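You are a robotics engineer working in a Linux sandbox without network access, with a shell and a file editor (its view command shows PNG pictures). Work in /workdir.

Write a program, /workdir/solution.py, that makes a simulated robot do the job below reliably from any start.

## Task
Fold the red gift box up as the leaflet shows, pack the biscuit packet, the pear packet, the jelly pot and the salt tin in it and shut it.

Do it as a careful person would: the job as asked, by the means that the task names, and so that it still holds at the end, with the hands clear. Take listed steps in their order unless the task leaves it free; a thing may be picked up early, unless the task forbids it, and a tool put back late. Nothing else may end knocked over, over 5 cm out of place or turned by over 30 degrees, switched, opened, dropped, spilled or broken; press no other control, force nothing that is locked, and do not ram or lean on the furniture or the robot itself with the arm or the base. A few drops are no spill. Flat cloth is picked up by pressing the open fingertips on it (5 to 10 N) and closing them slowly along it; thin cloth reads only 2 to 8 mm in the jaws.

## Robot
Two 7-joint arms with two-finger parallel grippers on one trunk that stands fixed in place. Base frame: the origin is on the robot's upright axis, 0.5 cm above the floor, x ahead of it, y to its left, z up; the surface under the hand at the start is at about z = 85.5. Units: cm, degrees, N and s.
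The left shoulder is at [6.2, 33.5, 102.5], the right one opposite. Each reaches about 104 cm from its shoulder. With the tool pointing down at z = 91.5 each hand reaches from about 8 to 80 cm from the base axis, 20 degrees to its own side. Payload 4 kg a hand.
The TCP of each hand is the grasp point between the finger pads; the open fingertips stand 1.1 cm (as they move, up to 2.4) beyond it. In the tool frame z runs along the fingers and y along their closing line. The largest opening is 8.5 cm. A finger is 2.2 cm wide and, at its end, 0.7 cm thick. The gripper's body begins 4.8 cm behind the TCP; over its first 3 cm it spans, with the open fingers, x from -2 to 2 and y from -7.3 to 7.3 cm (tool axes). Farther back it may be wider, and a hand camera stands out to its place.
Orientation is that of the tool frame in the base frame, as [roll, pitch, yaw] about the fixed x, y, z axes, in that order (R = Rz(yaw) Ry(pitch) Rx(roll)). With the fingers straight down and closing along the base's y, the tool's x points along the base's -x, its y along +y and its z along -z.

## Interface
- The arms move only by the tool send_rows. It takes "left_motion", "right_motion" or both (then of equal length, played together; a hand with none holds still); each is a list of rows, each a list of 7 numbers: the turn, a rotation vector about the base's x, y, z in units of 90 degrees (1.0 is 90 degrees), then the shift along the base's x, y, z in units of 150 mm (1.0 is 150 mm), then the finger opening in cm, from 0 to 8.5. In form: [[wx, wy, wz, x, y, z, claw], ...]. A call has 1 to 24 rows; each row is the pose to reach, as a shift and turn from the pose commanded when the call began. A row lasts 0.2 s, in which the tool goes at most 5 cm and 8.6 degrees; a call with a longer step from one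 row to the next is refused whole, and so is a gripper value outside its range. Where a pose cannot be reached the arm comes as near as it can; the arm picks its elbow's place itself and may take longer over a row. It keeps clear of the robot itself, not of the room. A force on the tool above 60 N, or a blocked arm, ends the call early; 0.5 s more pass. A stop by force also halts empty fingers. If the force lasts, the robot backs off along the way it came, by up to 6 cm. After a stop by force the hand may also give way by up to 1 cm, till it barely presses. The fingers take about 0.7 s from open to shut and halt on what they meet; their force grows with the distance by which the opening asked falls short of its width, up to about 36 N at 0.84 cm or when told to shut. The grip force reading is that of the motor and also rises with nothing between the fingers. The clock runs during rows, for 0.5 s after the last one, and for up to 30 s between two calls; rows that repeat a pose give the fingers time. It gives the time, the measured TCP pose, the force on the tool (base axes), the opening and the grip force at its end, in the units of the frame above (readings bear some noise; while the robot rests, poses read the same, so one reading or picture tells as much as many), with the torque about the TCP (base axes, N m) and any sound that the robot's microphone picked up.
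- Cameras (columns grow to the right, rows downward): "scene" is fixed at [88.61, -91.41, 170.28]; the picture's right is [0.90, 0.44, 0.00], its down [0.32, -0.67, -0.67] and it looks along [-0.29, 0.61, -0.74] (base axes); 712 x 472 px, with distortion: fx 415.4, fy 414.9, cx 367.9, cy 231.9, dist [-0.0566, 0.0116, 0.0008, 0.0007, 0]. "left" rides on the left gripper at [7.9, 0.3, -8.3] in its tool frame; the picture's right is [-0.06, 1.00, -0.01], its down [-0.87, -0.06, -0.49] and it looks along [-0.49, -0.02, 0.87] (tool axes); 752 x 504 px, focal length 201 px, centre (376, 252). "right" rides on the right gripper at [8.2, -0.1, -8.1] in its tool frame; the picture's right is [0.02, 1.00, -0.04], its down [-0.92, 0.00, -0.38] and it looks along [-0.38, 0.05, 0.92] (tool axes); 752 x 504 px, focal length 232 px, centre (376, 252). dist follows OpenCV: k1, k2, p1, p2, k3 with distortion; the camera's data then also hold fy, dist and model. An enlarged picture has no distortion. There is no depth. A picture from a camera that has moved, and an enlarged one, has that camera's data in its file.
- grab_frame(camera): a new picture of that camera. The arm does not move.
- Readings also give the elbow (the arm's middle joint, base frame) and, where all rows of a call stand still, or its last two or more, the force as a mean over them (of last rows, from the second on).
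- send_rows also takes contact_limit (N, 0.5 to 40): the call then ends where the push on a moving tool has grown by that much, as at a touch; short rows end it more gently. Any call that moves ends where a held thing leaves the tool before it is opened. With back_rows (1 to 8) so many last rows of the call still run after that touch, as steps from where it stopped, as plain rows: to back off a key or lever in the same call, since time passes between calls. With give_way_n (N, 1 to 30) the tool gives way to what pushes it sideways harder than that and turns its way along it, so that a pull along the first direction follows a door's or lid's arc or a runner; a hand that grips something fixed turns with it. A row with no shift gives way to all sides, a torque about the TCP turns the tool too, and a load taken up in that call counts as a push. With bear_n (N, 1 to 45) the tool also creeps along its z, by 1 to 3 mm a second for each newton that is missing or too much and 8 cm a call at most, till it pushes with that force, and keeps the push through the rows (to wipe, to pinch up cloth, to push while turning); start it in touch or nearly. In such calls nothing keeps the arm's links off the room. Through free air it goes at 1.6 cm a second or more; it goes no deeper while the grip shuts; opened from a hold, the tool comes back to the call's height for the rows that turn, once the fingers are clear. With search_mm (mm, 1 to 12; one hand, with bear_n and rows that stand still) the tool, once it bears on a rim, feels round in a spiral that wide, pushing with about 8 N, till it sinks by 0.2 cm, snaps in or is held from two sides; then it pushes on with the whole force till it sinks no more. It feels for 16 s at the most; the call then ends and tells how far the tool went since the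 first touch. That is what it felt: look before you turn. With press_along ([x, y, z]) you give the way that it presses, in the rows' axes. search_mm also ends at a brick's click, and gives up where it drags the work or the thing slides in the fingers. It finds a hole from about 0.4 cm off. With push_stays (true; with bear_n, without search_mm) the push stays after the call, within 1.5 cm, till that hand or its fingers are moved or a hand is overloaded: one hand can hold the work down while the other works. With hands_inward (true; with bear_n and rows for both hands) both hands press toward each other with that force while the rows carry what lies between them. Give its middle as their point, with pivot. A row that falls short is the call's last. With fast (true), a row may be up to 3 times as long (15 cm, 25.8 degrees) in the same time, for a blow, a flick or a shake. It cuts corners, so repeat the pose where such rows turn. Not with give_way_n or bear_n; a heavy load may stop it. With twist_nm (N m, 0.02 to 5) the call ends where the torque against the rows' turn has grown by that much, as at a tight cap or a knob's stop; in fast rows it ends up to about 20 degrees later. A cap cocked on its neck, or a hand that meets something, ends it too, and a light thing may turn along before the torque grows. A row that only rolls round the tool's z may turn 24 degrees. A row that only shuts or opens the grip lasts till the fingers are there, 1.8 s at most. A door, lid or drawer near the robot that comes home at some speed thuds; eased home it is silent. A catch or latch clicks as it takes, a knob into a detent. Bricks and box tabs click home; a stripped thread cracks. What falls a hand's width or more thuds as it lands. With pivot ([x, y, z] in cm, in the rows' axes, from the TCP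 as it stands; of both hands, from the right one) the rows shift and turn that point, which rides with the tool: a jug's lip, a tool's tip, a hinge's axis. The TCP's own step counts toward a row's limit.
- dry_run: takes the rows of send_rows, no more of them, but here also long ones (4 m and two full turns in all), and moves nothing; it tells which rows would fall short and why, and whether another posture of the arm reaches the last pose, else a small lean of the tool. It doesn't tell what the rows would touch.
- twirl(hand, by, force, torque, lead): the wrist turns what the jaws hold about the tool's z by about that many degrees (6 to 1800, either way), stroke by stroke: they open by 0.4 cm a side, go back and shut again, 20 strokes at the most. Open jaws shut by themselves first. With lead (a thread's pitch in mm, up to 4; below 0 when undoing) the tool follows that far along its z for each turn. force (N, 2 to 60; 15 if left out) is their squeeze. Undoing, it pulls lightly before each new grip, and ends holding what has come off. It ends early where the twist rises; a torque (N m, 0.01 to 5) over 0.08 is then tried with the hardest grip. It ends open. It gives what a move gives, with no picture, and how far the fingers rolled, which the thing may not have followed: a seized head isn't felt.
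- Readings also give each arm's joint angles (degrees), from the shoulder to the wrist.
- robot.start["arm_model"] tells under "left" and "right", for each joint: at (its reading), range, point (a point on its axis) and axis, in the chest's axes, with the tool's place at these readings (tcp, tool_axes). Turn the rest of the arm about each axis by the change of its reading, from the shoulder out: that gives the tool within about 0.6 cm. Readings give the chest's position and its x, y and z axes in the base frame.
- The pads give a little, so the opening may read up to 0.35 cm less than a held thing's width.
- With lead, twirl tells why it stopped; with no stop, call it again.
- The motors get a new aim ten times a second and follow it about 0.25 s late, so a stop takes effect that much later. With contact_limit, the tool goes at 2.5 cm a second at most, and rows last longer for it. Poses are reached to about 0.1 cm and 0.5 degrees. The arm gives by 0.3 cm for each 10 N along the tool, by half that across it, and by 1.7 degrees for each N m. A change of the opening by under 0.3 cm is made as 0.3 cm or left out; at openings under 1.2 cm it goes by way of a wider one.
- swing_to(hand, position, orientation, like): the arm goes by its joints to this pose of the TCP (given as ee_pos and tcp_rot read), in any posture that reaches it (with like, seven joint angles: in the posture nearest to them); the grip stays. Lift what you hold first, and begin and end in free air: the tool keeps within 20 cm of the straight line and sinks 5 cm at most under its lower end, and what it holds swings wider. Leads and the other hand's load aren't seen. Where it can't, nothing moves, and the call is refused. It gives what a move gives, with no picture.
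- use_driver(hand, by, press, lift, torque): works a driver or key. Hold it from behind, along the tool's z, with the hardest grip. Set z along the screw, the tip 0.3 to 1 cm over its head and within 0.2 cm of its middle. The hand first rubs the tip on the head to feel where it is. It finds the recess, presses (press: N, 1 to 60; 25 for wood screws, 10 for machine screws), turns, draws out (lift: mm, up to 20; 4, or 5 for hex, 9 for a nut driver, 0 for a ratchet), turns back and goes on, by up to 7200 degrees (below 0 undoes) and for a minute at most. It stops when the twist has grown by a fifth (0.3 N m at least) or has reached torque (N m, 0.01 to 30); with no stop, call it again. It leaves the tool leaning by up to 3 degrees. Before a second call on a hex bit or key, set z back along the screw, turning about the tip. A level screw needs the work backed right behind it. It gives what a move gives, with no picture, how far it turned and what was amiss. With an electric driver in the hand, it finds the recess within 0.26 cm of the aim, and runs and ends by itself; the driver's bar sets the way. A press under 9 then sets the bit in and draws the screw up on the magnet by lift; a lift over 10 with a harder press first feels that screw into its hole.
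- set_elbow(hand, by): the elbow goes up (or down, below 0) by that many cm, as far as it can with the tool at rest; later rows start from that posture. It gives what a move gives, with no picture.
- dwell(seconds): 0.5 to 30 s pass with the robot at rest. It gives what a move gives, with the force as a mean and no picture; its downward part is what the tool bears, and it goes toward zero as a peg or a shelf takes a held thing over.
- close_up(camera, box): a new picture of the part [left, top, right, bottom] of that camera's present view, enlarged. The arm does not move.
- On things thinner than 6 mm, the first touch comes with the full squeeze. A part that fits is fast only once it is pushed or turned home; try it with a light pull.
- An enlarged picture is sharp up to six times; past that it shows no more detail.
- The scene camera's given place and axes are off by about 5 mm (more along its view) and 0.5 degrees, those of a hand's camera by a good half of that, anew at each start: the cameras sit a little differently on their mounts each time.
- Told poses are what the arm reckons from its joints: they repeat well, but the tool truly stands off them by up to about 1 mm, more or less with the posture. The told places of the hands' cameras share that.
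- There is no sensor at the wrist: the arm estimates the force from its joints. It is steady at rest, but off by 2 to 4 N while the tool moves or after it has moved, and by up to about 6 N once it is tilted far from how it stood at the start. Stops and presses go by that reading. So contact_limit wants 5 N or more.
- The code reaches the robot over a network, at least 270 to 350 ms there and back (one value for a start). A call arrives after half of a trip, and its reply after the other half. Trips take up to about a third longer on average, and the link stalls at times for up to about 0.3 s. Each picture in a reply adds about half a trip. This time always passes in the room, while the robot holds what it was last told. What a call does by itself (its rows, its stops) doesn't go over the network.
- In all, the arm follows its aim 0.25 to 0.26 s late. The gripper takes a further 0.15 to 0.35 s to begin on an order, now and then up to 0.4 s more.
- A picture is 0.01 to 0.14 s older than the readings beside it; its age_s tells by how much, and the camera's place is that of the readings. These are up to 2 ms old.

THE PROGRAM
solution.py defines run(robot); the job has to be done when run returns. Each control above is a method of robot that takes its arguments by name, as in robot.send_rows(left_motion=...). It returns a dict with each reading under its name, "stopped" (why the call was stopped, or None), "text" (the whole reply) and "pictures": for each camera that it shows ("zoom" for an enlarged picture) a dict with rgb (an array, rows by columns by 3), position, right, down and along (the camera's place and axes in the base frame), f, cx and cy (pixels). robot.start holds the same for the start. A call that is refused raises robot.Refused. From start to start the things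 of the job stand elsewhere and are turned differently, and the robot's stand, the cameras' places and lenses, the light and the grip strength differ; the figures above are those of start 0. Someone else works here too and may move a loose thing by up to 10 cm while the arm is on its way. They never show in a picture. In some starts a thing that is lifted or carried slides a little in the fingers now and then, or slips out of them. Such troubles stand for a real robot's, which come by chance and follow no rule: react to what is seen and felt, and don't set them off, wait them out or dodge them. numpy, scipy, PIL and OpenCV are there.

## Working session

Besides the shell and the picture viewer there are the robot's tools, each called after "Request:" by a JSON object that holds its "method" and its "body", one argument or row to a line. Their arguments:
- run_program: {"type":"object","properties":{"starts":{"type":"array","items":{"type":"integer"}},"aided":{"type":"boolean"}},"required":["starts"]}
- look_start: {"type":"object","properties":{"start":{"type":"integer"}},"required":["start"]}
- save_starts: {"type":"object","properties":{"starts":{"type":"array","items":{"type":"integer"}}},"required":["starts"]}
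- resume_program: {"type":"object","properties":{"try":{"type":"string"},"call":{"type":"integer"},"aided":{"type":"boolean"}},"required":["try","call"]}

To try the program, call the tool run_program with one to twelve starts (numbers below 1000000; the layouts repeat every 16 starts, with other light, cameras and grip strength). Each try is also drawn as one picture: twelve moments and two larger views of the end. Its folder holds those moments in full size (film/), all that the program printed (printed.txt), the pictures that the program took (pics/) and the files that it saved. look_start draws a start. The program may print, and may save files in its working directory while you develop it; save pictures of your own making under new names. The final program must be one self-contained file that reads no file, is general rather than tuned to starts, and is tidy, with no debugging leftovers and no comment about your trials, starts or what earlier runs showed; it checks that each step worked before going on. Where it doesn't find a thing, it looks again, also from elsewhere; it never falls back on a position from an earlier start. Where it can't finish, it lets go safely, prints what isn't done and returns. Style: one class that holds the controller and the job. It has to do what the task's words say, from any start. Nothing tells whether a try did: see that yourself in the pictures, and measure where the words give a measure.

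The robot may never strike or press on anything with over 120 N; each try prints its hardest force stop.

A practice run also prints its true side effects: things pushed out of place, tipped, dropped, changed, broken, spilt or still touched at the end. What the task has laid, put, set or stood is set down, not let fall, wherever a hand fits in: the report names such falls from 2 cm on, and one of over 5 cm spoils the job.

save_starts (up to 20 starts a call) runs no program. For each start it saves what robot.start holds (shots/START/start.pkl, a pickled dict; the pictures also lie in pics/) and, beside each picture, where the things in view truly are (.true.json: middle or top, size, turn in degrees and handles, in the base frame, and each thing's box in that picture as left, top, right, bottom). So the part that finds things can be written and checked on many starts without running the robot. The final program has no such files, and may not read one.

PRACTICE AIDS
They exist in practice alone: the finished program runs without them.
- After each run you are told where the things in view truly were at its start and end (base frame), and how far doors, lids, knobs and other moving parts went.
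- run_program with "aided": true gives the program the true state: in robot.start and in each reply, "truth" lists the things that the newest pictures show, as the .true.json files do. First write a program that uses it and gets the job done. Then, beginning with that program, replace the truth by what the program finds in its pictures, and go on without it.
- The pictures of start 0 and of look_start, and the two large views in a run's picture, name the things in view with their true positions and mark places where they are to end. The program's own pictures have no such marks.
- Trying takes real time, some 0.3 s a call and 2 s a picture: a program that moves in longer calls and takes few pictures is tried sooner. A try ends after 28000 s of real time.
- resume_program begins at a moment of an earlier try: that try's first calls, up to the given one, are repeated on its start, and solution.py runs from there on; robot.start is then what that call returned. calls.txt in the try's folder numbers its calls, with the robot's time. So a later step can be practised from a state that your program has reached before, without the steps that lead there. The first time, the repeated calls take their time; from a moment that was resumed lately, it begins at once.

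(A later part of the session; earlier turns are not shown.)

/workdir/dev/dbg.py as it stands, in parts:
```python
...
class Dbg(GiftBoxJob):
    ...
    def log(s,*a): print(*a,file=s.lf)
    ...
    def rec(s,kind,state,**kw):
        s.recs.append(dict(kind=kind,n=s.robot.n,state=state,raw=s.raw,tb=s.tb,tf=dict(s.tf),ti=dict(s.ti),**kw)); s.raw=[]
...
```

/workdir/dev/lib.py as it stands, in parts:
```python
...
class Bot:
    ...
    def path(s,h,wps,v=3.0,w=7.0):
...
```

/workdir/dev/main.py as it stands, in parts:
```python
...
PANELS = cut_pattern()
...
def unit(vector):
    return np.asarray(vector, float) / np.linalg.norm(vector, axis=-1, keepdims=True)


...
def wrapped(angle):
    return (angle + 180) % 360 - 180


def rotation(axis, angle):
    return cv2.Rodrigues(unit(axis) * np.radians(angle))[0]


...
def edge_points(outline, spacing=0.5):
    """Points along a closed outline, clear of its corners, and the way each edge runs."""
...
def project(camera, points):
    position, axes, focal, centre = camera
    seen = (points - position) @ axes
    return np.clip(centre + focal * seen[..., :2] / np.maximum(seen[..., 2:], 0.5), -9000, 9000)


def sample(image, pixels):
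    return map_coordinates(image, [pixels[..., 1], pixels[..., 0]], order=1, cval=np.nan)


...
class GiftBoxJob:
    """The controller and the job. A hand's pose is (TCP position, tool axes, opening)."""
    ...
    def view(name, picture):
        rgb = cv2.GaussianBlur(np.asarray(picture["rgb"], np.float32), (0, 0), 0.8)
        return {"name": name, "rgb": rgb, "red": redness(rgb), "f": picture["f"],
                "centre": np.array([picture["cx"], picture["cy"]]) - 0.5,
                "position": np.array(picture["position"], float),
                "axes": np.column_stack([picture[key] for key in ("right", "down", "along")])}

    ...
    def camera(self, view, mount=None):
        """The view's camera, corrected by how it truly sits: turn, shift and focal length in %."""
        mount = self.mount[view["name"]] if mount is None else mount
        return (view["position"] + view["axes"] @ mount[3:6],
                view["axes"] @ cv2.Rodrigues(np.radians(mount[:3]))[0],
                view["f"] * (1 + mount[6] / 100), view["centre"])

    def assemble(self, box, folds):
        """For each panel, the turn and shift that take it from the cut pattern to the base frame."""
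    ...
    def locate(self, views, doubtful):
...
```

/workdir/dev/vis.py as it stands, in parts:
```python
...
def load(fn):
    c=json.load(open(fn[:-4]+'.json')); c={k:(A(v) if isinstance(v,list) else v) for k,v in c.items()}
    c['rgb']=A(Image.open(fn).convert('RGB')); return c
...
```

```bash
cd /workdir && cut -c1-170 runs/040_start0/log.txt | sed -e 's/fold_walls\///' -e 's/crease_lid\///' | head -130
```

```text
1 survey/park/travel l[-8.0,24.0,17.9] F[0,-1,0] g0.0 D45
2 survey/survey/travel r[-7.0,-1.9,19.0] F[-2,-1,2] g0.0 D51
3 go/survey/survey
4 survey/survey/travel r[3.0,-5.9,17.0] F[0,0,1] g0.0 D61
5 go/survey/survey
6 survey/survey/travel r[0.0,-0.0,3.4] F[1,0,1] g0.0 D54 box[-0.1,-0.5,0.3]t0
7 go/survey/survey r[0.1,0.0,0.2] F[0,1,2] g0.0 D53 box[-0.1,-0.5,0.3]t0 !STOP stopped in row 14 (right hand): the force on the tool changed by as mu
8 survey/survey/press r[0.0,0.0,0.2] F[0,1,7] g0.0 D53 box[-0.1,-0.5,0.3]t0
9 survey/let_go/ease r[-0.0,0.0,0.2] F[-1,-1,3] g0.0 D53 box[-0.1,-0.5,0.3]t0
10 survey/survey/let_go r[0.0,-0.0,10.1] F[2,0,0] g0.0 D57 box[-0.1,-0.5,0.3]t0
11 go/survey/survey box[-0.1,-0.5,0.3]t0
12 survey/park/travel r[-10.1,-15.0,22.0] F[1,0,2] g0.0 D53 box[-0.1,-0.5,0.3]t0
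13 survey/survey/travel l[-4.0,12.0,17.0] F[2,-1,1] g0.0 D46 box[-0.1,-0.5,0.3]t0
14 go/survey/survey box[-0.1,-0.5,0.3]t0
15 survey/survey/travel l[3.0,8.1,13.9] F[-1,1,1] g0.0 D54 box[-0.1,-0.5,0.3]t0
16 go/survey/survey box[-0.1,-0.5,0.3]t0
17 survey/survey/travel l[4.5,5.6,9.9] F[1,2,1] g0.0 D57 box[-0.1,-0.5,0.3]t0
18 go/survey/survey box[-0.1,-0.5,0.3]t0
SURVEY [ 50.9 -11.   -0.5] [0.13, 0.03, 0.54] dz -0.01 {'left': [0.05, -0.21, 0.21, 0.37, -0.22, -0.29, -0.58], 'right': [-0.38, -0.53, 0.19, 0.19, 0.43, 0.21, -0.19]}
19 pin/travel l[4.4,4.7,8.1] F[1,2,1] g0.0 D57
20 go/pin l[4.5,4.6,1.1] F[0,1,3] g0.0 D55
21 pin/press l[4.3,4.7,0.8] F[2,0,19] g0.0 D54
22 go/look
23 go/look
LOOK [0.06, 0.06, 0.62] moved [0.1, -0.0, -0.1] []
24 raise_front/pry/travel r[-13.8,5.6,8.0] F[1,0,0] g0.0 D48
25 raise_front/pry r[-13.0,5.6,0.0] F[-12,1,8] g0.0 D46
26 raise_front/pry r[-13.0,5.6,0.0] F[-20,-1,11] g0.0 D46
27 raise_front/pry r[-11.5,5.6,3.9] F[-11,-1,6] g0.0 D48 FW=42
28 go/raise_front r[-12.7,5.6,3.4] F[0,0,0] g0.0 D47 FW=36
29 raise_front/crease r[-3.3,-1.8,2.6] F[-8,-1,12] g0.0 D50 FW=148 LFE=-18 RFE=-18
30 raise_front/crease/wait FW=153 LFE=-41 RFE=-41
31 raise_front/crease r[-11.1,-1.7,9.0] F[1,-1,1] g0.0 D47 FW=91 LFE=-20 RFE=-20
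32 go/look
LOOK [0.07, 0.17, 0.45] moved [-0.0, -0.1, 0.2] [('FW', 90, 90.6)]
33 sweep_ear/travel r[-10.6,-11.0,9.0] F[0,1,0] g0.0 D44
34 sweep_ear/crease r[-1.7,-8.7,2.6] F[1,1,2] g0.0 D49 RFE=125
35 sweep_ear/crease r[-3.0,-6.5,2.6] F[1,0,1] g0.0 D48 FW=85 RFE=153
36 sweep_ear/crease/wait
37 sweep_ear/crease r[-3.9,-13.8,9.1] F[1,0,2] g0.0 D49 RFE=90
38 go/look
LOOK [0.02, 0.04, 0.1] moved [0.1, 0.1, 0.4] [('RFE', 93, 90.2)]
39 raise_right_back_ear/pry/travel r[8.2,-17.4,8.0] F[1,0,1] g0.0 D58
40 raise_right_back_ear/pry r[8.2,-16.6,0.0] F[-1,-10,6] g0.0 D56
41 raise_right_back_ear/pry r[8.2,-16.5,0.0] F[-1,-11,7] g0.0 D56
42 raise_right_back_ear/pry r[8.2,-15.1,3.9] F[0,-5,6] g0.0 D57 RBE=42
43 raise_right_back_ear/crease r[8.2,-6.9,2.3] F[0,-1,1] g0.0 D58 RBE=152
44 raise_right_back_ear/crease/wait
45 raise_right_back_ear/crease r[8.1,-15.1,9.0] F[0,3,0] g0.0 D59 RBE=90
46 go/look
LOOK [-0.0, 0.12, -0.13] moved [0.0, -0.1, 0.2] [('RBE', 90, 89.7)]
47 let_go/ease l[4.2,4.8,0.8] F[1,1,15] g0.0 D54
48 go/let_go l[4.0,7.4,9.0] F[0,2,2] g0.0 D56 box[-0.0,0.2,-0.1]t0
49 pin/travel l[-1.1,4.0,8.2] F[0,1,2] g0.0 D52 box[-0.0,0.2,-0.1]t0
50 go/pin l[-1.0,4.1,1.1] F[1,2,1] g0.0 D50 box[-0.0,0.2,-0.1]t0
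51 pin/press l[-1.2,4.1,0.8] F[2,0,13] g0.0 D49 box[-0.0,0.2,-0.1]t0
52 go/look box[-0.0,0.2,-0.1]t0
53 go/look box[-0.0,0.2,-0.1]t0
LOOK [0.12, 0.18, -0.26] moved [-0.1, 0.0, 0.1] []
54 raise_back/travel r[10.1,-9.8,7.2] F[1,0,0] g6.05 D70
55 go/raise_back r[8.3,-9.8,2.5] F[1,2,1] g6.05 D67
56 raise_back/grip r[8.1,-9.7,2.0] F[1,2,1] g0.22 D68
57 go/raise_back r[5.4,-9.8,2.8] F[0,1,-2] g0.22 D32 BW=61
58 raise_back/wait
59 go/raise_back r[6.7,-9.8,2.8] F[-4,1,0] g0.22 D49 BW=32
60 raise_back/grip r[6.7,-9.8,3.3] F[-1,0,0] g6.01 D49 BW=28
61 go/raise_back r[5.5,-9.8,8.2] F[0,-1,0] g6.01 D50
62 raise_back/look
63 raise_back/look
LOOK [0.08, -0.05, 0.34] moved [-0.1, 0.2, -0.6] [('BW', 28, 27.5)]
64 raise_back/travel r[9.1,-9.8,7.9] F[2,0,3] g6.01 D70
65 go/raise_back r[7.2,-9.8,3.3] F[1,0,1] g6.01 D67
66 raise_back/grip r[7.0,-9.9,2.7] F[1,0,1] g0.22 D67
67 go/raise_back r[4.7,-9.9,2.5] F[3,-4,-3] g0.22 D41 BW=74
68 raise_back/wait
69 go/raise_back r[6.3,-9.8,2.9] F[0,0,-4] g0.22 D61 BW=41
70 raise_back/grip r[6.4,-9.8,3.5] F[1,1,0] g6.01 D61 BW=35
71 go/raise_back r[7.1,-9.9,8.5] F[0,1,0] g6.01 D63
72 raise_back/look
73 raise_back/look
LOOK [-0.03, -0.08, 0.57] moved [0.0, 0.1, -0.2] [('BW', 36, 35.0)]
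74 raise_back/travel r[8.1,-9.8,8.2] F[0,0,0] g6.01 D67
75 go/raise_back r[6.7,-9.8,3.3] F[1,1,0] g6.01 D64
76 raise_back/grip r[6.6,-9.9,2.9] F[1,-1,1] g0.22 D64
77 raise_back/let_go/ease l[-1.1,3.8,0.8] F[1,2,7] g0.0 D50
78 raise_back/let_go l[-1.1,6.2,9.7] F[1,1,2] g0.0 D51
79 raise_back/park/travel l[-8.0,24.0,18.0] F[1,-1,0] g0.0 D45
80 go/raise_back r[4.0,-9.8,2.1] F[0,0,1] g0.22 D31 BW=92
81 raise_back/press r[4.0,-9.8,2.0] F[0,-2,26] g0.22 D30
82 go/look RO=2
LOOK [0.26, 0.23, 0.67] moved [-0.1, -0.1, -1.1] [('BW', 90, 91.8)]
83 sweep_ear/travel l[-10.4,11.3,9.0] F[0,-1,1] g0.0 D43 box[0.3,0.2,0.7]t0
84 sweep_ear/crease l[-2.0,8.4,2.6] F[2,0,1] g0.0 D48 FW=91 LFE=130 box[0.3,0.2,0.7]t0
85 sweep_ear/crease l[-2.9,6.6,2.7] F[1,1,1] g0.0 D48 FW=84 LFE=152 box[0.3,0.2,0.7]t0
86 sweep_ear/crease/wait FW=81 box[0.3,0.2,0.7]t0
87 sweep_ear/crease l[-3.7,13.6,9.0] F[0,0,1] g0.0 D47 LFE=89 box[0.3,0.2,0.7]t0
88 go/look box[0.3,0.2,0.7]t0
LOOK [0.35, -0.04, 1.0] moved [-0.1, 0.3, -0.3] [('LFE', 100, 89.4)]
89 go/travel l[-0.1,18.9,10.0] F[1,1,4] g0.0 D40 box[0.4,-0.0,1.0]t0
90 sweep_ear/travel l[9.1,13.4,9.1] F[1,3,4] g0.0 D48 LW=-4 box[0.4,-0.0,0.0]t0
91 sweep_ear/travel l[9.0,13.4,9.1] F[2,6,6] g0.0 D48 box[0.4,-0.0,0.0]t1
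92 sweep_ear/crease l[2.0,11.8,2.5] F[0,0,1] g0.0 D42 LBE=78 LW=0 box[0.6,-0.1,0.0]t0
93 sweep_ear/crease l[2.8,6.4,2.5] F[0,-1,1] g0.0 D51 LBE=146 box[0.5,-0.1,0.0]t0
94 sweep_ear/crease/wait box[0.5,-0.1,0.0]t0
95 sweep_ear/crease l[3.6,13.5,8.9] F[2,1,1] g0.0 D43 LFE=71 LBE=98 box[0.5,-0.1,0.0]t0
96 go/look box[0.5,-0.1,0.0]t0
LOOK [0.05, 0.02, 0.7] moved [0.4, -0.2, -0.7] [('LBE', 87, 97.3)]
97 go/ease r[4.1,-9.8,1.7] F[0,-2,4] g0.22 D31 BW=90 LBE=86
98 _run_code/go/fold_walls r[4.2,-9.7,1.8] F[-1,-1,4] g0.22 D32 BW=87
99 fold_side/raise_side/travel l[0.9,23.8,8.9] F[2,2,3] g0.0 D47 FW=88
100 fold_side/raise_side/travel l[0.9,24.0,9.1] F[2,2,3] g0.0 D47
101 fold_side/raise_side r[4.1,-10.2,1.8] F[0,0,3] g0.22 D30 RO=15 RBE=88 box[-0.1,-0.2,0.7]t15
102 fold_side/raise_side l[0.9,19.0,2.8] F[2,2,3] g0.0 D45 box[-0.1,-0.2,0.7]t15
103 fold_side/raise_side r[4.1,-9.8,1.8] F[-1,-3,4] g0.22 D32 LO=21 RO=1 LT=8 LI=7
104 fold_side/raise_side/press r[4.1,-9.8,1.8] F[-3,-2,15] g0.22 D32
105 fold_side/raise_side/crease l[1.1,10.9,4.3] F[3,5,4] g0.0 D46 LFE=90 LO=90 LT=1 LI=1 LBE=91
106 raise_side/crease/wait
107 fold_side/raise_side/crease l[1.0,21.7,8.3] F[2,0,2] g0.0 D46
108 fold_side/roll_side/travel l[1.3,23.8,7.1] F[1,0,2] g4.25 D41
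109 fold_side/roll_side/look
LOOK [-0.53, 0.01, -4.07] moved [0.4, 0.1, 4.8] [('LO', 47, 90.4)]
110 fold_side/roll_side l[1.3,13.1,8.8] F[2,0,3] g4.25 D42 LO=85 LBE=89 box[-0.5,0.0,-4.1]t0
111 fold_side/roll_side l[1.3,8.3,5.1] F[2,0,4] g4.25 D43 LFE=93 LO=90 LT=78 LI=17 box[-0.5,0.0,-4.1]t0
112 fold_side/roll_side l[1.0,8.2,2.6] F[-1,-2,2] g4.25 D52 LFE=90 LT=101 LI=35 box[-0.5,0.0,-4.1]t0
113 fold_side/roll_side l[1.0,8.5,2.2] F[0,-2,0] g3.46/1.1 D52 LI=44 box[-0.5,0.0,-4.1]t0
114 fold_side/roll_side l[0.9,9.0,2.2] F[0,-2,2] g2.66 D51 LI=53 box[-0.4,0.0,-4.1]t0
115 fold_side/roll_side l[1.0,9.4,2.1] F[-1,-2,1] g1.87/2.2 D51 LI=64 box[-0.4,0.1,-4.1]t0
116 fold_side/roll_side l[0.9,9.6,2.2] F[-1,-4,2] g1.4/7.3 D51 LT=84 LI=87 box[-0.4,0.1,-4.1]t0
117 fold_side/roll_side l[0.9,9.9,2.2] F[-1,-5,2] g0.76 D50 LT=74 LI=106 box[-0.4,0.1,-4.1]t0
118 roll_side/let_go/grip l[1.0,10.0,2.2] F[-1,-3,1] g2.48 D51 LT=82 LI=97 box[-0.4,0.1,-4.1]t0
```

View /workdir/runs/040_start0/film.png

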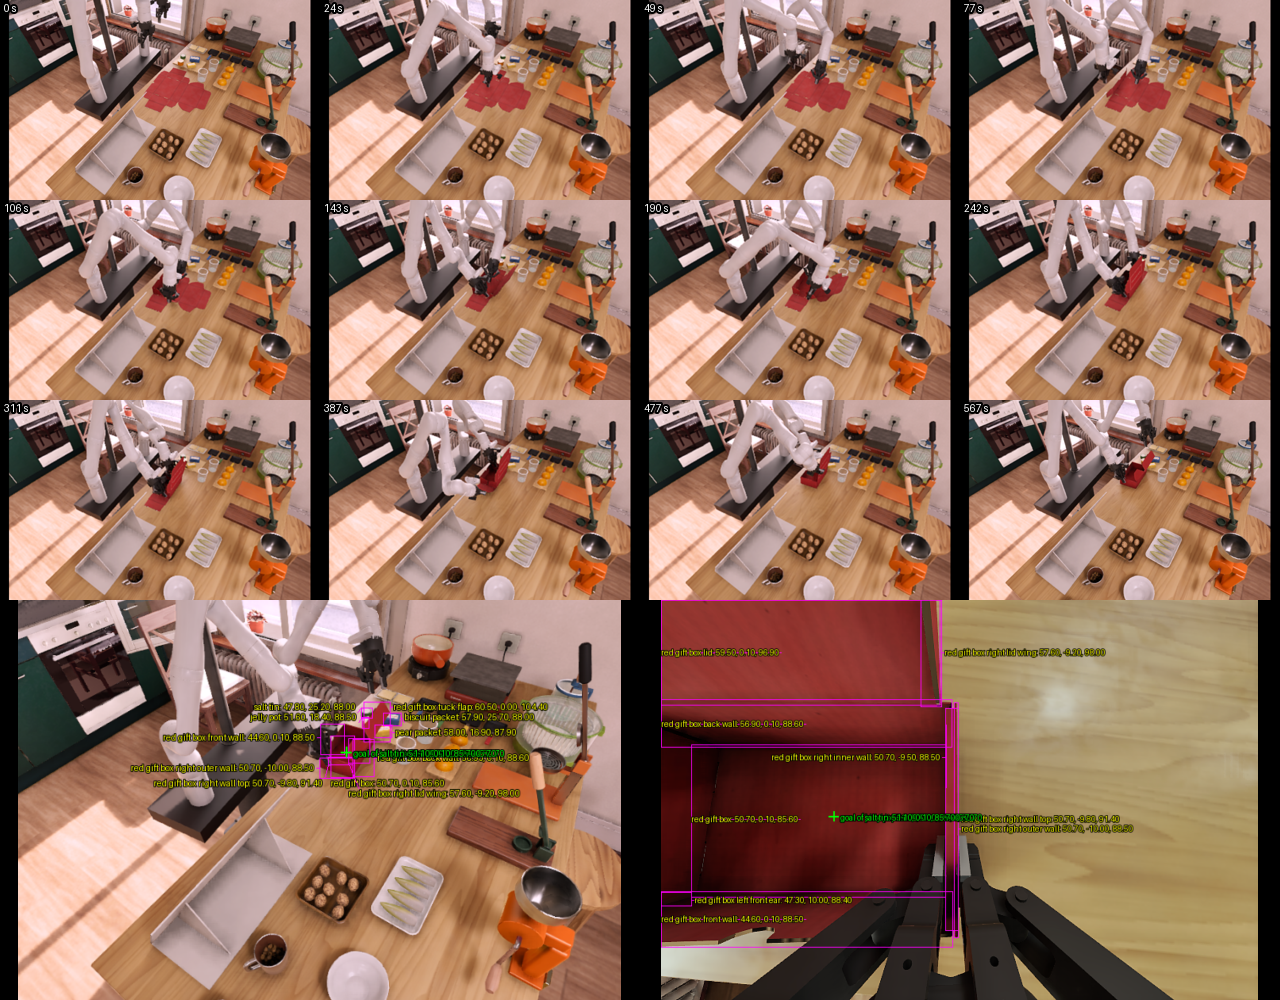

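```bash
cd /workdir && cut -c1-190 runs/040_start0/log.txt | sed -e 's/fold_walls\///' -e 's/crease_lid\///' -e 's/fold_side\///' | tail -n +131
```

```text
119 roll_side/let_go l[-0.6,9.9,12.0] F[1,-2,0] g2.48 D54 BW=88 box[-0.4,0.1,-4.1]t0
120 look box[-0.4,0.1,-4.1]t0
LOOK [0.21, -0.27, 0.46] moved [-0.6, 0.4, -4.5] []
121 seat_tabs/travel l[0.9,9.9,8.8] F[-1,-2,2] g0.0 D50 box[0.2,-0.3,0.5]t0
122 seat_tabs/grip l[1.0,9.9,8.8] F[-1,-2,2] g0.0 D50 box[0.2,-0.3,0.5]t0
123 seat_tabs l[1.0,9.8,6.9] F[-1,-2,1] g0.0 D49 box[0.2,-0.3,0.5]t0
124 seat_tabs/press l[0.9,9.9,6.4] F[0,-2,6] g0.0 D48 LT=88 LI=91 box[0.2,-0.3,0.5]t0 !heard: click,click..
125 seat_tabs/wait box[0.2,-0.3,0.5]t0
126 seat_tabs/ease l[0.9,9.9,6.4] F[0,-2,3] g0.0 D49 box[0.2,-0.3,0.5]t0
127 seat_tabs/press l[0.9,9.8,6.4] F[1,-2,16] g0.0 D48 box[0.2,-0.3,0.5]t0
128 seat_tabs/wait box[0.2,-0.3,0.5]t0
129 seat_tabs/ease l[0.9,9.9,6.4] F[2,-3,5] g0.0 D49 box[0.2,-0.3,0.5]t0
130 seat_tabs/press l[0.9,9.8,6.4] F[1,-2,24] g0.0 D48 box[0.2,-0.3,0.5]t0
131 seat_tabs/wait box[0.2,-0.3,0.5]t0
132 seat_tabs/ease l[0.9,9.9,6.4] F[2,-3,8] g0.0 D48 box[0.2,-0.3,0.5]t0
133 seat_tabs/let_go l[-1.3,10.1,15.5] F[0,-1,1] g0.0 D51 box[0.2,-0.3,0.5]t0
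134 hold_wall/travel l[-4.3,9.8,10.1] F[0,-2,2] g2.99 D46 box[0.2,-0.3,0.5]t0
135 hold_wall/look box[0.2,-0.3,0.5]t0
LOOK [-0.07, 0.09, 1.04] moved [0.3, -0.4, -0.6] []
136 go/hold_wall l[-2.3,9.8,3.0] F[1,-1,2] g2.99 D45
137 hold_wall/grip l[-2.2,9.9,3.0] F[0,-1,2] g0.65 D45
138 hold_wall/press l[-2.2,9.9,2.9] F[0,1,10] g0.65 D45
139 let_go/ease r[4.2,-9.8,1.7] F[0,1,2] g0.22 D32
140 let_go/grip r[4.1,-9.9,1.6] F[-1,0,0] g2.48 D32
141 go/let_go r[1.5,-10.0,10.7] F[0,0,0] g2.48 D35
142 park/travel r[-10.0,-14.9,21.9] F[1,1,1] g0.0 D52
143 slide/ease l[-2.2,9.7,2.9] F[1,-2,3] g0.65 D45
144 go/slide l[-3.4,20.3,2.9] F[1,-2,1] g0.65 D38 box[-0.8,10.6,3.0]t0
145 slide/press l[-2.3,9.8,2.9] F[1,-1,11] g0.65 D38
146 go/look
LOOK [-0.05, 0.04, 0.81] moved [-0.1, -0.1, -0.3] [('BW', 86, 87.7)]
147 raise_side/travel r[1.0,-24.0,8.9] F[1,1,-2] g0.0 D46
148 raise_side/ease l[-2.3,10.0,2.9] F[1,-2,2] g0.65 D38
149 raise_side l[-2.3,10.7,2.9] F[0,-2,1] g0.65 D33 box[-0.1,0.5,0.8]t14
150 raise_side r[1.0,-19.0,2.7] F[0,0,-2] g0.0 D43 box[0.0,0.4,0.8]t14
151 raise_side l[-2.2,10.0,2.9] F[0,-2,1] g0.65 D38 RO=19 RT=8 RI=7
152 raise_side/press l[-2.2,9.9,2.9] F[1,-1,13] g0.65 D38
153 raise_side/crease r[1.1,-10.9,4.1] F[0,-2,-2] g0.0 D42 RO=90 RT=1 RI=1 RBE=90
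154 raise_side/crease/wait
155 raise_side/crease r[1.1,-21.8,8.2] F[1,0,-1] g0.0 D45
156 roll_side/travel r[1.4,-23.8,7.0] F[1,0,-1] g4.25 D39
157 roll_side/look
LOOK [-0.24, -0.05, 0.06] moved [0.1, -0.0, -0.3] [('RO', 50, 90.4)]
158 roll_side r[1.4,-13.1,8.8] F[0,0,0] g4.25 D40 RO=86 box[-0.2,-0.0,0.1]t0
159 roll_side r[1.3,-8.3,5.0] F[0,0,0] g4.25 D39 RO=90 LT=90 RT=85 RI=12 box[-0.2,0.1,1.1]t0
160 roll_side r[1.0,-8.2,2.6] F[-1,0,2] g4.25 D45 RT=104 RI=32 box[-0.2,-0.0,0.1]t0
161 roll_side r[1.0,-8.6,2.1] F[0,1,1] g3.49 D44 RI=42 box[-0.2,-0.0,0.1]t0
162 roll_side r[0.9,-9.0,2.1] F[0,1,0] g2.59 D44 RI=51 box[-0.2,-0.0,0.1]t0
163 roll_side r[1.0,-9.3,2.1] F[0,2,1] g1.84/1.7 D44 RT=101 RI=63 box[-0.3,-0.1,0.1]t0
164 roll_side r[1.0,-9.6,2.1] F[0,2,0] g1.4/7.5 D44 RT=84 RI=86 box[-0.3,-0.1,0.1]t0
165 roll_side r[1.0,-9.9,2.2] F[1,0,0] g0.65 D44 RT=74 RI=106 box[-0.2,-0.1,0.1]t0
166 roll_side/let_go/grip r[0.9,-9.9,2.2] F[0,-1,0] g2.48 D44 RT=84 RI=96 box[-0.2,-0.0,0.1]t0
167 roll_side/let_go r[-0.5,-9.9,11.9] F[0,-1,0] g2.48 D47 LI=90 box[-0.2,-0.0,0.1]t0
168 look box[-0.2,-0.0,0.1]t0
LOOK [0.11, 0.2, -0.33] moved [-0.4, -0.2, 0.4] []
169 seat_tabs/travel r[1.0,-9.8,8.8] F[0,-1,0] g0.0 D43 box[0.1,0.2,-0.3]t0
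170 seat_tabs/grip r[1.0,-9.8,8.8] F[0,0,0] g0.0 D44 box[0.1,0.2,-0.3]t0
171 seat_tabs r[1.0,-9.8,6.8] F[1,1,0] g0.0 D43 box[0.1,0.2,-0.3]t0
172 seat_tabs/press r[0.9,-9.8,6.5] F[1,2,7] g0.0 D42 RT=88 RI=91 box[0.0,0.2,-0.3]t0 !heard: click,click..
173 seat_tabs/wait box[0.0,0.2,-0.3]t0
174 seat_tabs/ease r[0.9,-9.8,6.5] F[2,1,1] g0.0 D42 box[0.0,0.2,-0.3]t0
175 seat_tabs/press r[0.9,-9.8,6.5] F[0,3,18] g0.0 D42 box[0.0,0.2,-0.3]t0
176 seat_tabs/wait box[0.0,0.2,-0.3]t0
177 seat_tabs/ease r[0.8,-9.8,6.5] F[2,3,0] g0.0 D42 box[0.0,0.2,-0.3]t0
178 seat_tabs/press r[0.9,-9.9,6.4] F[-1,2,24] g0.0 D41 RT=92 RI=88 box[0.0,0.2,-0.3]t0
179 seat_tabs/wait box[0.0,0.2,-0.3]t0
180 seat_tabs/ease r[0.9,-9.9,6.5] F[1,1,4] g0.0 D42 box[0.0,0.2,-0.3]t0
181 seat_tabs/let_go r[-1.1,-10.0,15.8] F[0,0,-1] g0.0 D46 box[0.1,0.2,0.7]t0
182 park/travel r[-10.0,-15.0,22.1] F[0,0,1] g0.0 D55 box[0.1,0.2,0.7]t0
183 slide/ease l[-2.0,10.2,2.7] F[0,-2,2] g0.65 D38 box[0.1,0.4,0.7]t0
184 go/slide l[-1.7,10.6,3.0] F[0,-3,0] g0.65 D38 box[0.5,0.7,0.7]t0
185 slide/press l[-2.1,10.2,2.7] F[0,-3,10] g0.65 D38 box[0.0,0.4,0.5]t0
186 go/look box[0.0,0.4,0.5]t0
LOOK [0.1, 0.21, 1.16] moved [-0.1, 0.2, -0.6] [('LID', -2, 0.7)]
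187 fold_wing/travel r[12.3,-17.9,15.8] F[2,1,0] g4.61 D62 box[0.1,0.2,1.2]t0
188 go/fold_wing r[12.2,-13.6,10.3] F[1,1,0] g4.61 D60 box[0.1,0.2,1.2]t0
189 go/fold_wing r[5.3,-7.4,12.3] F[1,0,0] g2.99 D54 LT=92 LID=-3 RW=130 box[0.1,0.2,1.2]t1
190 fold_wing/crease r[6.0,-7.4,12.3] F[0,0,0] g1.66/1.6 D55 RW=148 box[0.2,0.2,1.2]t0
191 fold_wing/crease/wait LID=-1 box[0.1,0.2,1.2]t0
192 fold_wing/crease r[5.5,-16.5,18.7] F[1,0,-1] g4.61 D57 RW=88
193 go/look
LOOK [0.14, 0.21, -0.13] moved [-0.0, -0.1, 1.3] [('RW', 96, 88.5)]
194 hold_wall/travel r[-4.4,-9.8,10.1] F[0,-1,1] g2.99 D40 box[0.1,0.2,-0.1]t0
195 hold_wall/look box[0.1,0.2,-0.1]t0
LOOK [0.01, 0.28, 0.38] moved [0.1, -0.1, -0.5] []
196 go/hold_wall r[-2.3,-9.8,3.1] F[0,0,1] g2.99 D38 RI=86 box[0.0,0.3,0.4]t0
197 hold_wall/grip r[-2.3,-9.7,3.1] F[0,1,0] g0.65 D38
198 hold_wall/press r[-2.3,-9.7,3.0] F[0,2,11] g0.65 D38 RT=94
199 let_go/ease l[-2.1,10.1,2.8] F[-1,-4,1] g0.65 D38
200 let_go/grip l[-2.1,10.3,2.8] F[-1,-1,1] g2.52 D38
201 go/let_go l[-4.1,10.2,12.3] F[1,-2,1] g2.52 D41
202 park/travel l[-8.0,24.0,18.0] F[0,0,1] g0.0 D44
203 slide/ease r[-2.3,-9.8,3.0] F[0,-1,0] g0.65 D38
204 go/slide r[-2.3,-9.8,3.1] F[-1,-1,0] g0.65 D38
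205 slide/press r[-2.3,-9.8,3.0] F[0,-1,12] g0.68 D38
206 go/look
LOOK [0.28, 0.04, 0.77] moved [-0.5, 0.1, -0.2] [('LID', 4, -0.1)]
207 fold_wing/travel l[12.2,18.0,15.9] F[0,2,1] g4.64 D62 box[0.3,0.0,0.8]t0
208 go/fold_wing l[12.2,13.6,10.2] F[1,2,2] g4.64 D60 box[0.3,0.0,0.8]t0
209 go/fold_wing l[5.4,7.5,12.3] F[1,3,2] g3.02 D55 LW=129 LID=-4 box[0.4,-0.1,-0.2]t1
210 fold_wing/crease l[6.0,7.5,12.2] F[0,4,2] g1.4 D55 LW=154 LID=-1 box[0.4,-0.1,-0.2]t0
211 fold_wing/crease/wait box[0.4,-0.1,0.8]t0
212 fold_wing/crease l[5.6,16.7,18.5] F[2,2,2] g4.57 D58 LW=92 box[0.3,0.0,0.8]t0
213 go/look box[0.3,0.0,0.8]t0
LOOK [0.09, -0.15, 0.94] moved [0.2, 0.2, -0.2] [('LW', 190, 91.9)]
214 fold_tuck/travel l[5.3,2.1,25.3] F[0,2,4] g7.09 D61
215 go/fold_tuck l[5.5,2.0,20.8] F[0,2,2] g7.09 D58
216 fold_tuck/grip l[5.5,1.5,20.2] F[0,2,2] g0.22 D58 LID=3
217 go/fold_tuck l[13.5,1.8,15.1] F[3,-4,8] g0.22 D40 LID=-44 TF=105
218 fold_tuck/wait
219 go/fold_tuck l[10.4,2.0,18.3] F[3,-2,3] g0.22 D48 LID=-28 TF=63 box[-0.1,-0.1,1.9]t0
220 fold_tuck/grip l[10.4,2.1,18.4] F[3,-1,3] g4.0 D48 RT=95 LID=-24
221 go/fold_tuck l[6.4,7.6,24.3] F[2,0,3] g4.0 D47
222 fold_tuck/look
LOOK [-0.28, -0.11, 0.76] moved [0.4, -0.1, 0.2] [('LID', -26, -23.9), ('TF', 59, 61.3)]
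```

```bash
cd /workdir && cat > dev/ov.py <<'EOF'
import sys,pickle,types
sys.path.insert(0,'/workdir/dev')
import main as M, numpy as np, cv2
def job(rec):
    j=M.GiftBoxJob.__new__(M.GiftBoxJob)
    j.edges={n:M.edge_points(p[3]) for n,p in M.PANELS.items()}
    for k,v in pickle.loads(pickle.dumps(rec['state'])).items(): setattr(j,k,v)
    return j
def views(rec):
    out=[]
    for n,p in rec['raw']:
        p=dict(p); p['rgb']=cv2.imdecode(p['rgb'],1); v=M.GiftBoxJob.view(n,p); v['raw']=p['rgb']; out.append(v)
    return out
def draw(j,v,box,folds,col,img=None):
    img=v['raw'].copy() if img is None else img
    cam=j.camera(v)
    for n,(t,s) in j.assemble(box,folds).items():
        pts=j.edges[n][0]@t.T+s
        ok=(pts-cam[0])@cam[1][:,2]>1
        for p in M.project(cam,pts[ok]): cv2.circle(img,tuple(int(x) for x in p),1,col,-1)
    return img
def sheet(imgs,nc=2,name='/workdir/pics/m.png',scale=1):
    while len(imgs)%nc: imgs.append(imgs[0]*0)
    im=np.vstack([np.hstack(imgs[i:i+nc]) for i in range(0,len(imgs),nc)])
    if scale!=1: im=cv2.resize(im,None,fx=scale,fy=scale,interpolation=cv2.INTER_AREA)
    cv2.imwrite(name,im[...,::-1])
if __name__=='__main__':
    imgs=[]
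    for a in sys.argv[1:]:
        if not a.isdigit(): recs=pickle.load(open(a+'/recs.pkl','rb')); continue
        r=next(r for r in recs if r['n']==int(a)); j=job(r); vs=views(r)
        tf={**j.folds,**r['tf']}
        if r['kind']=='locate': j.locate(vs,r['doubtful'])
        for v in vs:
            im=draw(j,v,j.box,j.folds,(0,255,255))
            cv2.putText(im,a,(5,20),0,0.7,(255,255,0),2); imgs.append(im)
    sheet(imgs)
EOF
python3 dev/ov.py runs/040_start0 109 157 213 88
```

```text
(no output)
```

View /workdir/pics/m.png

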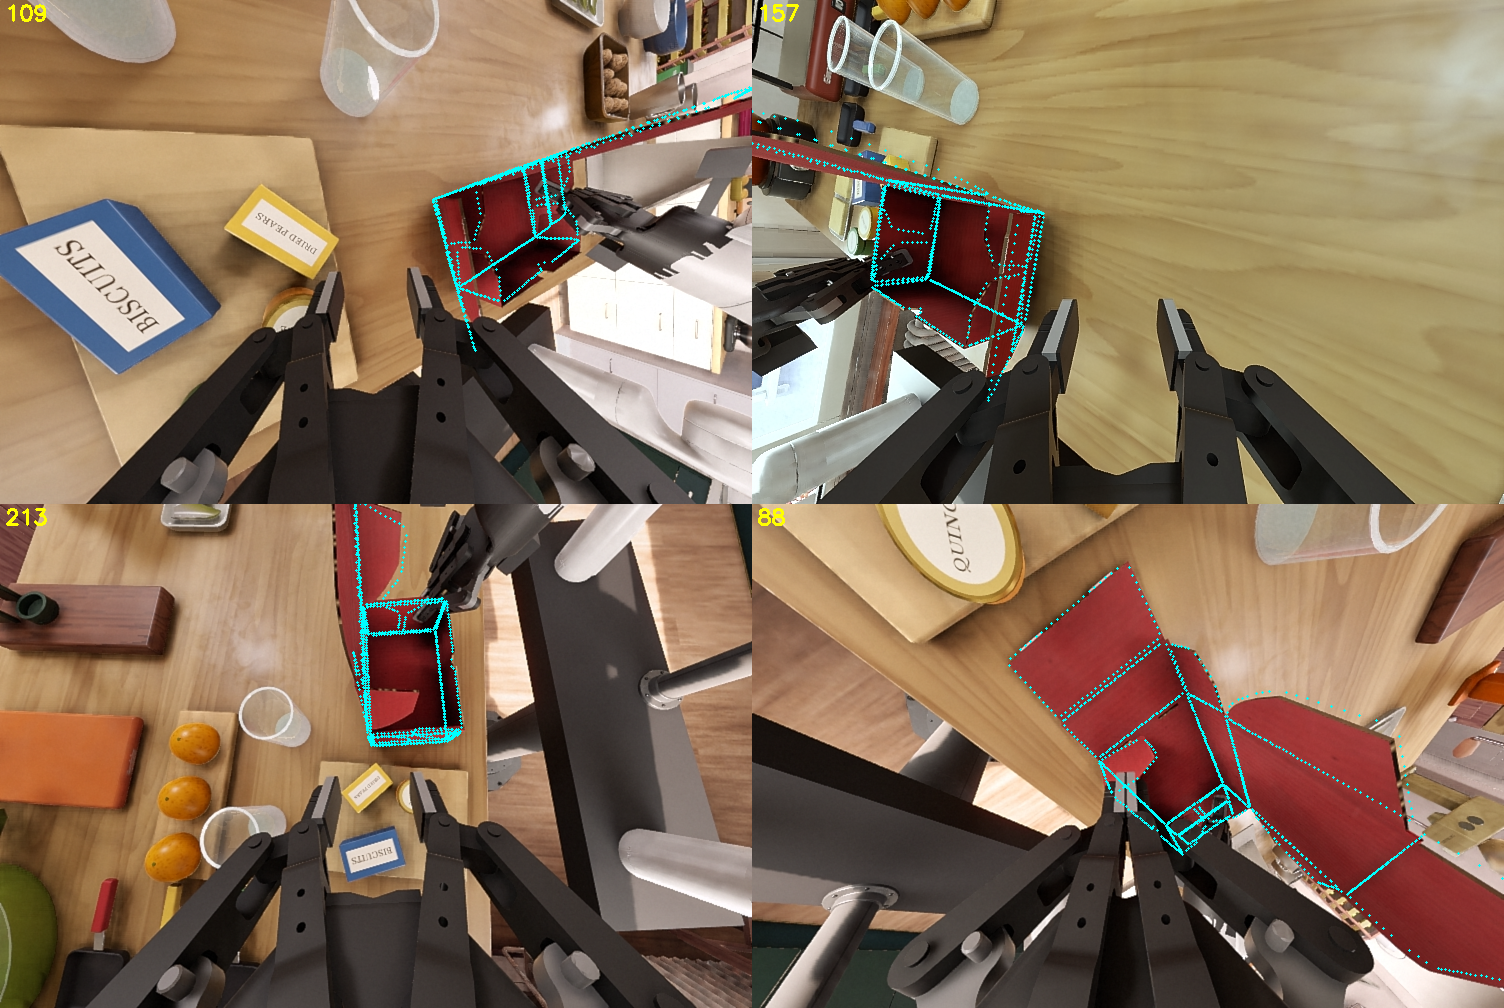

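```bash
cd /workdir && ls shots/0 shots/0/pics && python3 - <<'EOF'
import json,pickle,glob,sys
sys.path.insert(0,'dev')
import main as M, numpy as np, cv2
ims=[]
for s in list(range(16)):
    st=pickle.load(open(f'shots/{s}/start.pkl','rb'))
    T={}
    for f in glob.glob(f'shots/{s}/pics/*.true.json'):
        d=json.load(open(f)); d=d if isinstance(d,list) else d.get('things',d)
        for t in d: T[t['name']]=t
    if s==0: print(T['jelly pot'])
    tb=T['red gift box']; table=tb['centre'][2]-0.1
    its=[T[n] for n in ('biscuit packet','pear packet','jelly pot','salt tin')]
    R=M.rotation(M.UP,tb['yaw']+90)
    print(s,[ (np.round((R.T@(np.array(t['centre'])-tb['centre']))[:2]).astype(int).tolist(), round(M.wrapped(2*(t['yaw']-tb['yaw']-90))/2)) for t in its], [round(t['centre'][2]-t['size'][2]/2-table,2) for t in its])
    c=np.mean([t['centre'] for t in its],0)
    v=M.GiftBoxJob.view('left',st['pictures']['left'])
    a=np.arange(-16,16,0.1)
    g=np.stack([c[0]-a[:,None]+0*a,c[1]-a[None]+0*a[:,None],np.full((320,320),table+3.9)],-1)
    p=M.project((v['position'],v['axes'],v['f'],v['centre']),g).astype(np.float32)
    ims.append(cv2.remap(np.asarray(st['pictures']['left']['rgb'],np.uint8),p[...,0],p[...,1],cv2.INTER_CUBIC))
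cv2.imwrite('pics/m.png',np.vstack([np.hstack(ims[i:i+4]) for i in range(0,16,4)])[...,::-1])
EOF
```

```text
shots/0:
pics
start.pkl

shots/0/pics:
000_left.json
000_left.png
000_left.true.json
000_right.json
000_right.png
000_right.true.json
000_scene.json
000_scene.png
000_scene.true.json
{'name': 'jelly pot', 'centre': [49.5, 16.2, 88.5], 'size': [4.8, 4.8, 3.4], 'yaw': 45.0, 'tilt': 0, 'foot_top_z': [86.8, 90.2], 'box': [356, 254, 377, 279]}
0 [([7, 37], 13), ([7, 28], 37), ([-2, 27], 45), ([-3, 36], 12)] [1.25, 1.25, 1.3, 1.25]
1 [([-6, 30], 72), ([-10, 40], 21), ([-20, 37], -49), ([-16, 27], 37)] [1.25, 1.2, 1.25, 1.3]
2 [([7, 28], -25), ([-3, 29], -76), ([6, 40], 62), ([-1, 42], 16)] [1.15, 1.2, 1.2, 1.2]
3 [([-24, 35], -59), ([-32, 33], 17), ([-25, 25], 39), ([-20, 28], 82)] [1.15, 1.25, 1.25, 1.2]
4 [([3, 44], 77), ([-1, 36], 67), ([-6, 49], 30), ([-6, 37], 57)] [1.25, 1.15, 1.15, 1.15]
5 [([17, 34], 8), ([12, 27], 24), ([3, 27], -20), ([3, 37], 15)] [1.15, 1.15, 1.1, 1.1]
6 [([11, 37], 31), ([8, 29], -26), ([-3, 31], -4), ([0, 37], -67)] [1.15, 1.15, 1.2, 1.2]
7 [([5, 36], -22), ([7, 28], -21), ([-5, 36], 7), ([-3, 29], 60)] [1.2, 1.25, 1.2, 1.25]
8 [([12, 40], 83), ([7, 34], -16), ([-1, 39], 7), ([3, 46], -19)] [1.25, 1.15, 1.25, 1.2]
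9 [([-1, 29], -33), ([8, 32], 36), ([4, 40], 6), ([-5, 41], -21)] [1.2, 1.2, 1.25, 1.2]
10 [([-17, 39], -90), ([-16, 30], -3), ([-25, 34], 25), ([-23, 28], 49)] [1.2, 1.15, 1.15, 1.15]
11 [([17, 43], 82), ([15, 35], -11), ([7, 46], 71), ([3, 36], 73)] [1.3, 1.25, 1.25, 1.3]
12 [([-3, 40], -45), ([-4, 30], 3), ([5, 29], 85), ([6, 37], -11)] [1.2, 1.15, 1.2, 1.2]
13 [([3, 39], 71), ([6, 30], -8), ([-4, 36], -14), ([-2, 30], 42)] [1.25, 1.25, 1.25, 1.25]
14 [([-22, 40], 66), ([-15, 39], 81), ([-15, 30], 75), ([-23, 28], -26)] [1.2, 1.2, 1.25, 1.25]
15 [([10, 39], 17), ([6, 32], -48), ([-3, 37], 48), ([0, 45], 88)] [1.2, 1.2, 1.25, 1.2]
```

View /workdir/pics/m.png

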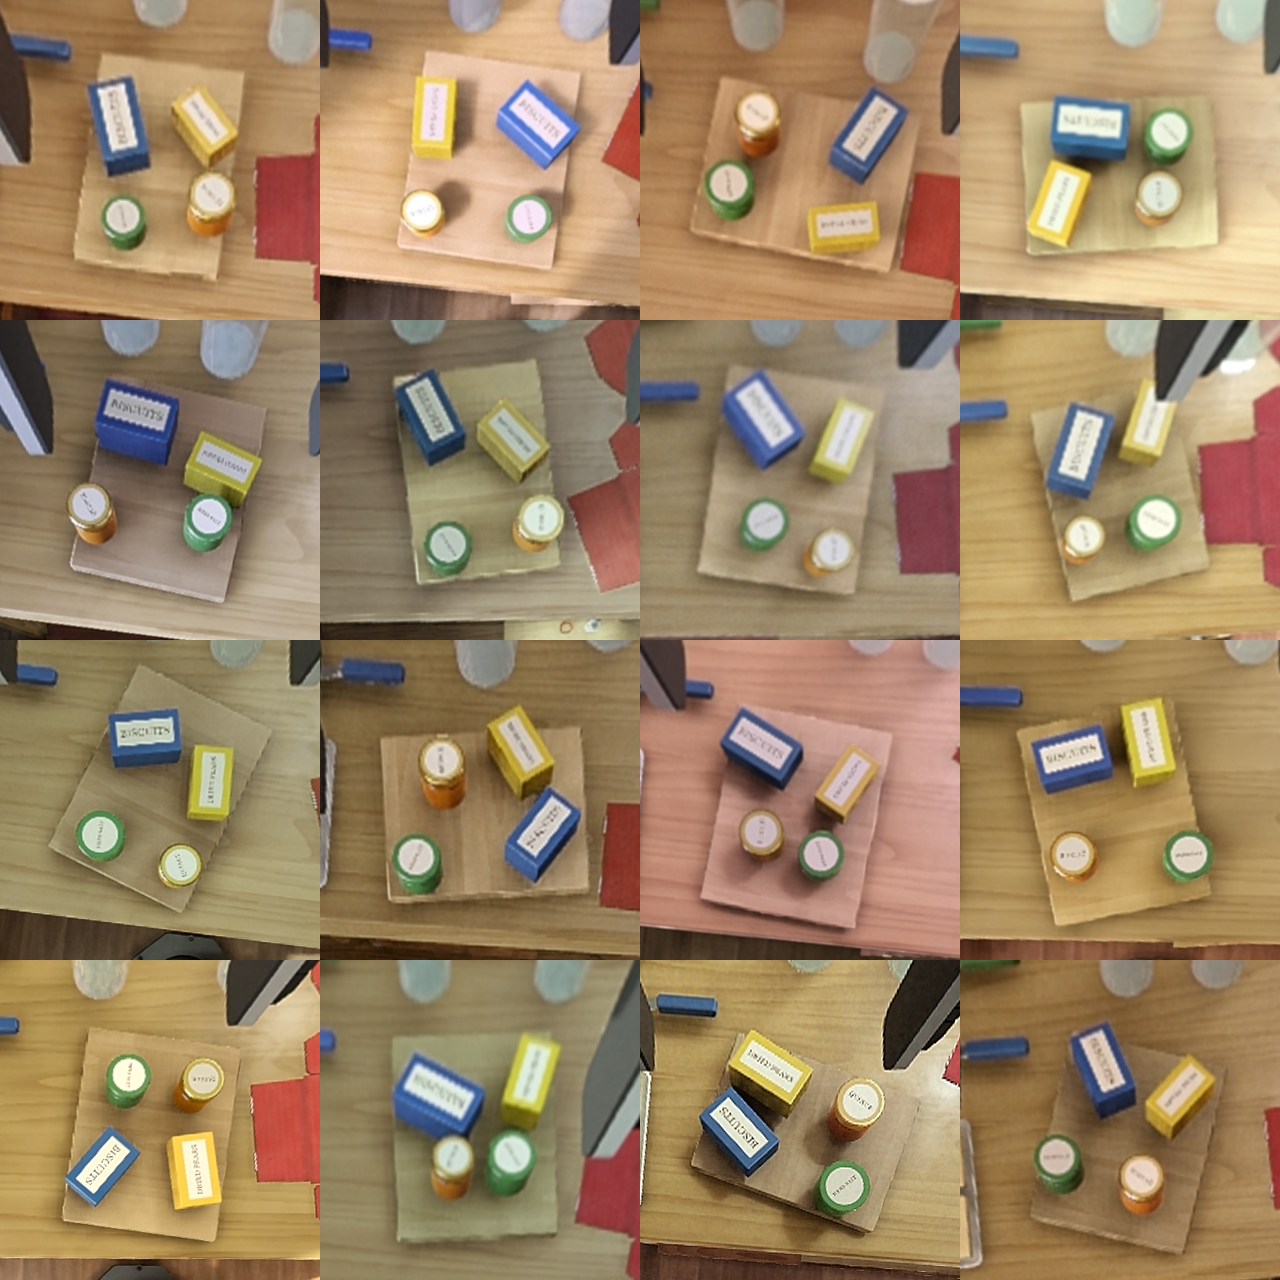

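```bash
cd /workdir && cat > dev/t_lab0.py <<'EOF'
import json,pickle,glob,sys,time
sys.path.insert(0,'dev')
import main as M, numpy as np, cv2
from main import *
def on_plane(camera,pixels,z):
    position,axes,focal,centre=camera
    rays=np.c_[(pixels-centre)/focal,np.ones(len(pixels))]@axes.T
    return position+rays*((z-position[2])/np.minimum(rays[:,2:],-0.05))
def labels(view,camera,z):
    pale=view['rgb'].min(axis=2); out=[]
    for level in range(40,245,6):
        cs,h=cv2.findContours(np.uint8(pale>level),cv2.RETR_CCOMP,cv2.CHAIN_APPROX_NONE)
        for c,hh in zip(cs,h[0] if len(cs) else []):
            if hh[3]>=0 or len(c)<30 or len(c)>900: continue
            o=on_plane(camera,c[:,0],z); flat=np.float32(o[:,:2])
            ctr,size,ang=cv2.minAreaRect(flat); W,L=sorted(size)
            if W<1.2 or L>9: continue
            fill=cv2.contourArea(flat)/(L*W)
            if fill<0.7: continue
            ctr=np.r_[ctr,z]
            col=lambda pts:np.array([np.nanmedian(sample(view['rgb'][...,k],project(camera,pts))) for k in range(3)])
            d=unit(o-ctr)
            ring,inner=col(o+0.4*d),col(o-0.3*d)
            out.append((ctr,L,W,fill,abs(level-(ring.min()+inner.min())/2),np.log((ring+8)/(inner+8)),level))
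    return out
if __name__=='__main__':
  R={}
  for s in list(range(17))+[30,46]:
    st=pickle.load(open(f'shots/{s}/start.pkl','rb'))
    T={}
    for f in glob.glob(f'shots/{s}/pics/*.true.json'):
        d=json.load(open(f)); d=d if isinstance(d,list) else d.get('things',d)
        for t in d: T[t['name']]=t
    v=M.GiftBoxJob.view('left',st['pictures']['left']); cam=(v['position'],v['axes'],v['f'],v['centre'])
    for n in ('biscuit packet','pear packet','jelly pot','salt tin'):
        t=T[n]; t0=time.time(); ls=[l for l in labels(v,cam,t['foot_top_z'][1]) if np.linalg.norm(l[0][:2]-t['centre'][:2])<1.2]
        if not ls: print('miss',s,n); continue
        l=min(ls,key=lambda l:l[4]); R.setdefault(n,[]).append([l[1]/t['size'][0],l[2]/t['size'][1],l[3],*l[5],len(ls),*t['size'],t['size'][1]/t['size'][0],t['size'][2]/t['size'][0]])
  np.set_printoptions(precision=2,suppress=True,linewidth=150)
  for n,a in R.items(): print(n); a=np.array(a); print(np.array([a.min(0),np.median(a,0),a.max(0)]))
  print(time.time()-t0)
EOF
python3 dev/t_lab0.py 2>&1 | grep -v Warn
```

```text
miss 16 pear packet
biscuit packet
[[ 0.8   0.55  0.89 -1.26 -0.83 -0.49 10.    7.    4.2   2.4   0.59  0.3 ]
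 [ 0.81  0.57  0.91 -0.76 -0.65 -0.34 18.    7.5   4.5   2.5   0.6   0.34]
 [ 0.83  0.6   0.95 -0.53 -0.45 -0.15 24.    8.1   4.9   2.8   0.61  0.4 ]]
pear packet
[[ 0.73  0.47  0.76 -0.1  -0.18 -0.87  8.    6.5   3.7   2.3   0.56  0.31]
 [ 0.8   0.56  0.9  -0.06 -0.12 -0.6  16.    6.95  3.95  2.4   0.57  0.35]
 [ 0.82  0.59  0.93 -0.01 -0.05 -0.26 21.    7.5   4.3   2.6   0.58  0.38]]
jelly pot
[[ 0.68  0.63  0.7  -0.33 -0.43 -0.86  8.    4.2   4.2   3.    1.    0.64]
 [ 0.73  0.71  0.78 -0.22 -0.36 -0.63 15.    4.6   4.6   3.3   1.    0.72]
 [ 0.88  0.85  0.82 -0.08 -0.14 -0.4  19.    4.8   4.8   3.4   1.    0.81]]
salt tin
[[ 0.69  0.67  0.76 -0.88 -0.53 -0.91 12.    4.5   4.5   2.4   1.    0.48]
 [ 0.72  0.69  0.78 -0.71 -0.44 -0.8  17.    4.8   4.8   2.7   1.    0.55]
 [ 0.74  0.73  0.8  -0.48 -0.34 -0.66 21.    5.2   5.2   2.8   1.    0.62]]
0.10272789001464844
```

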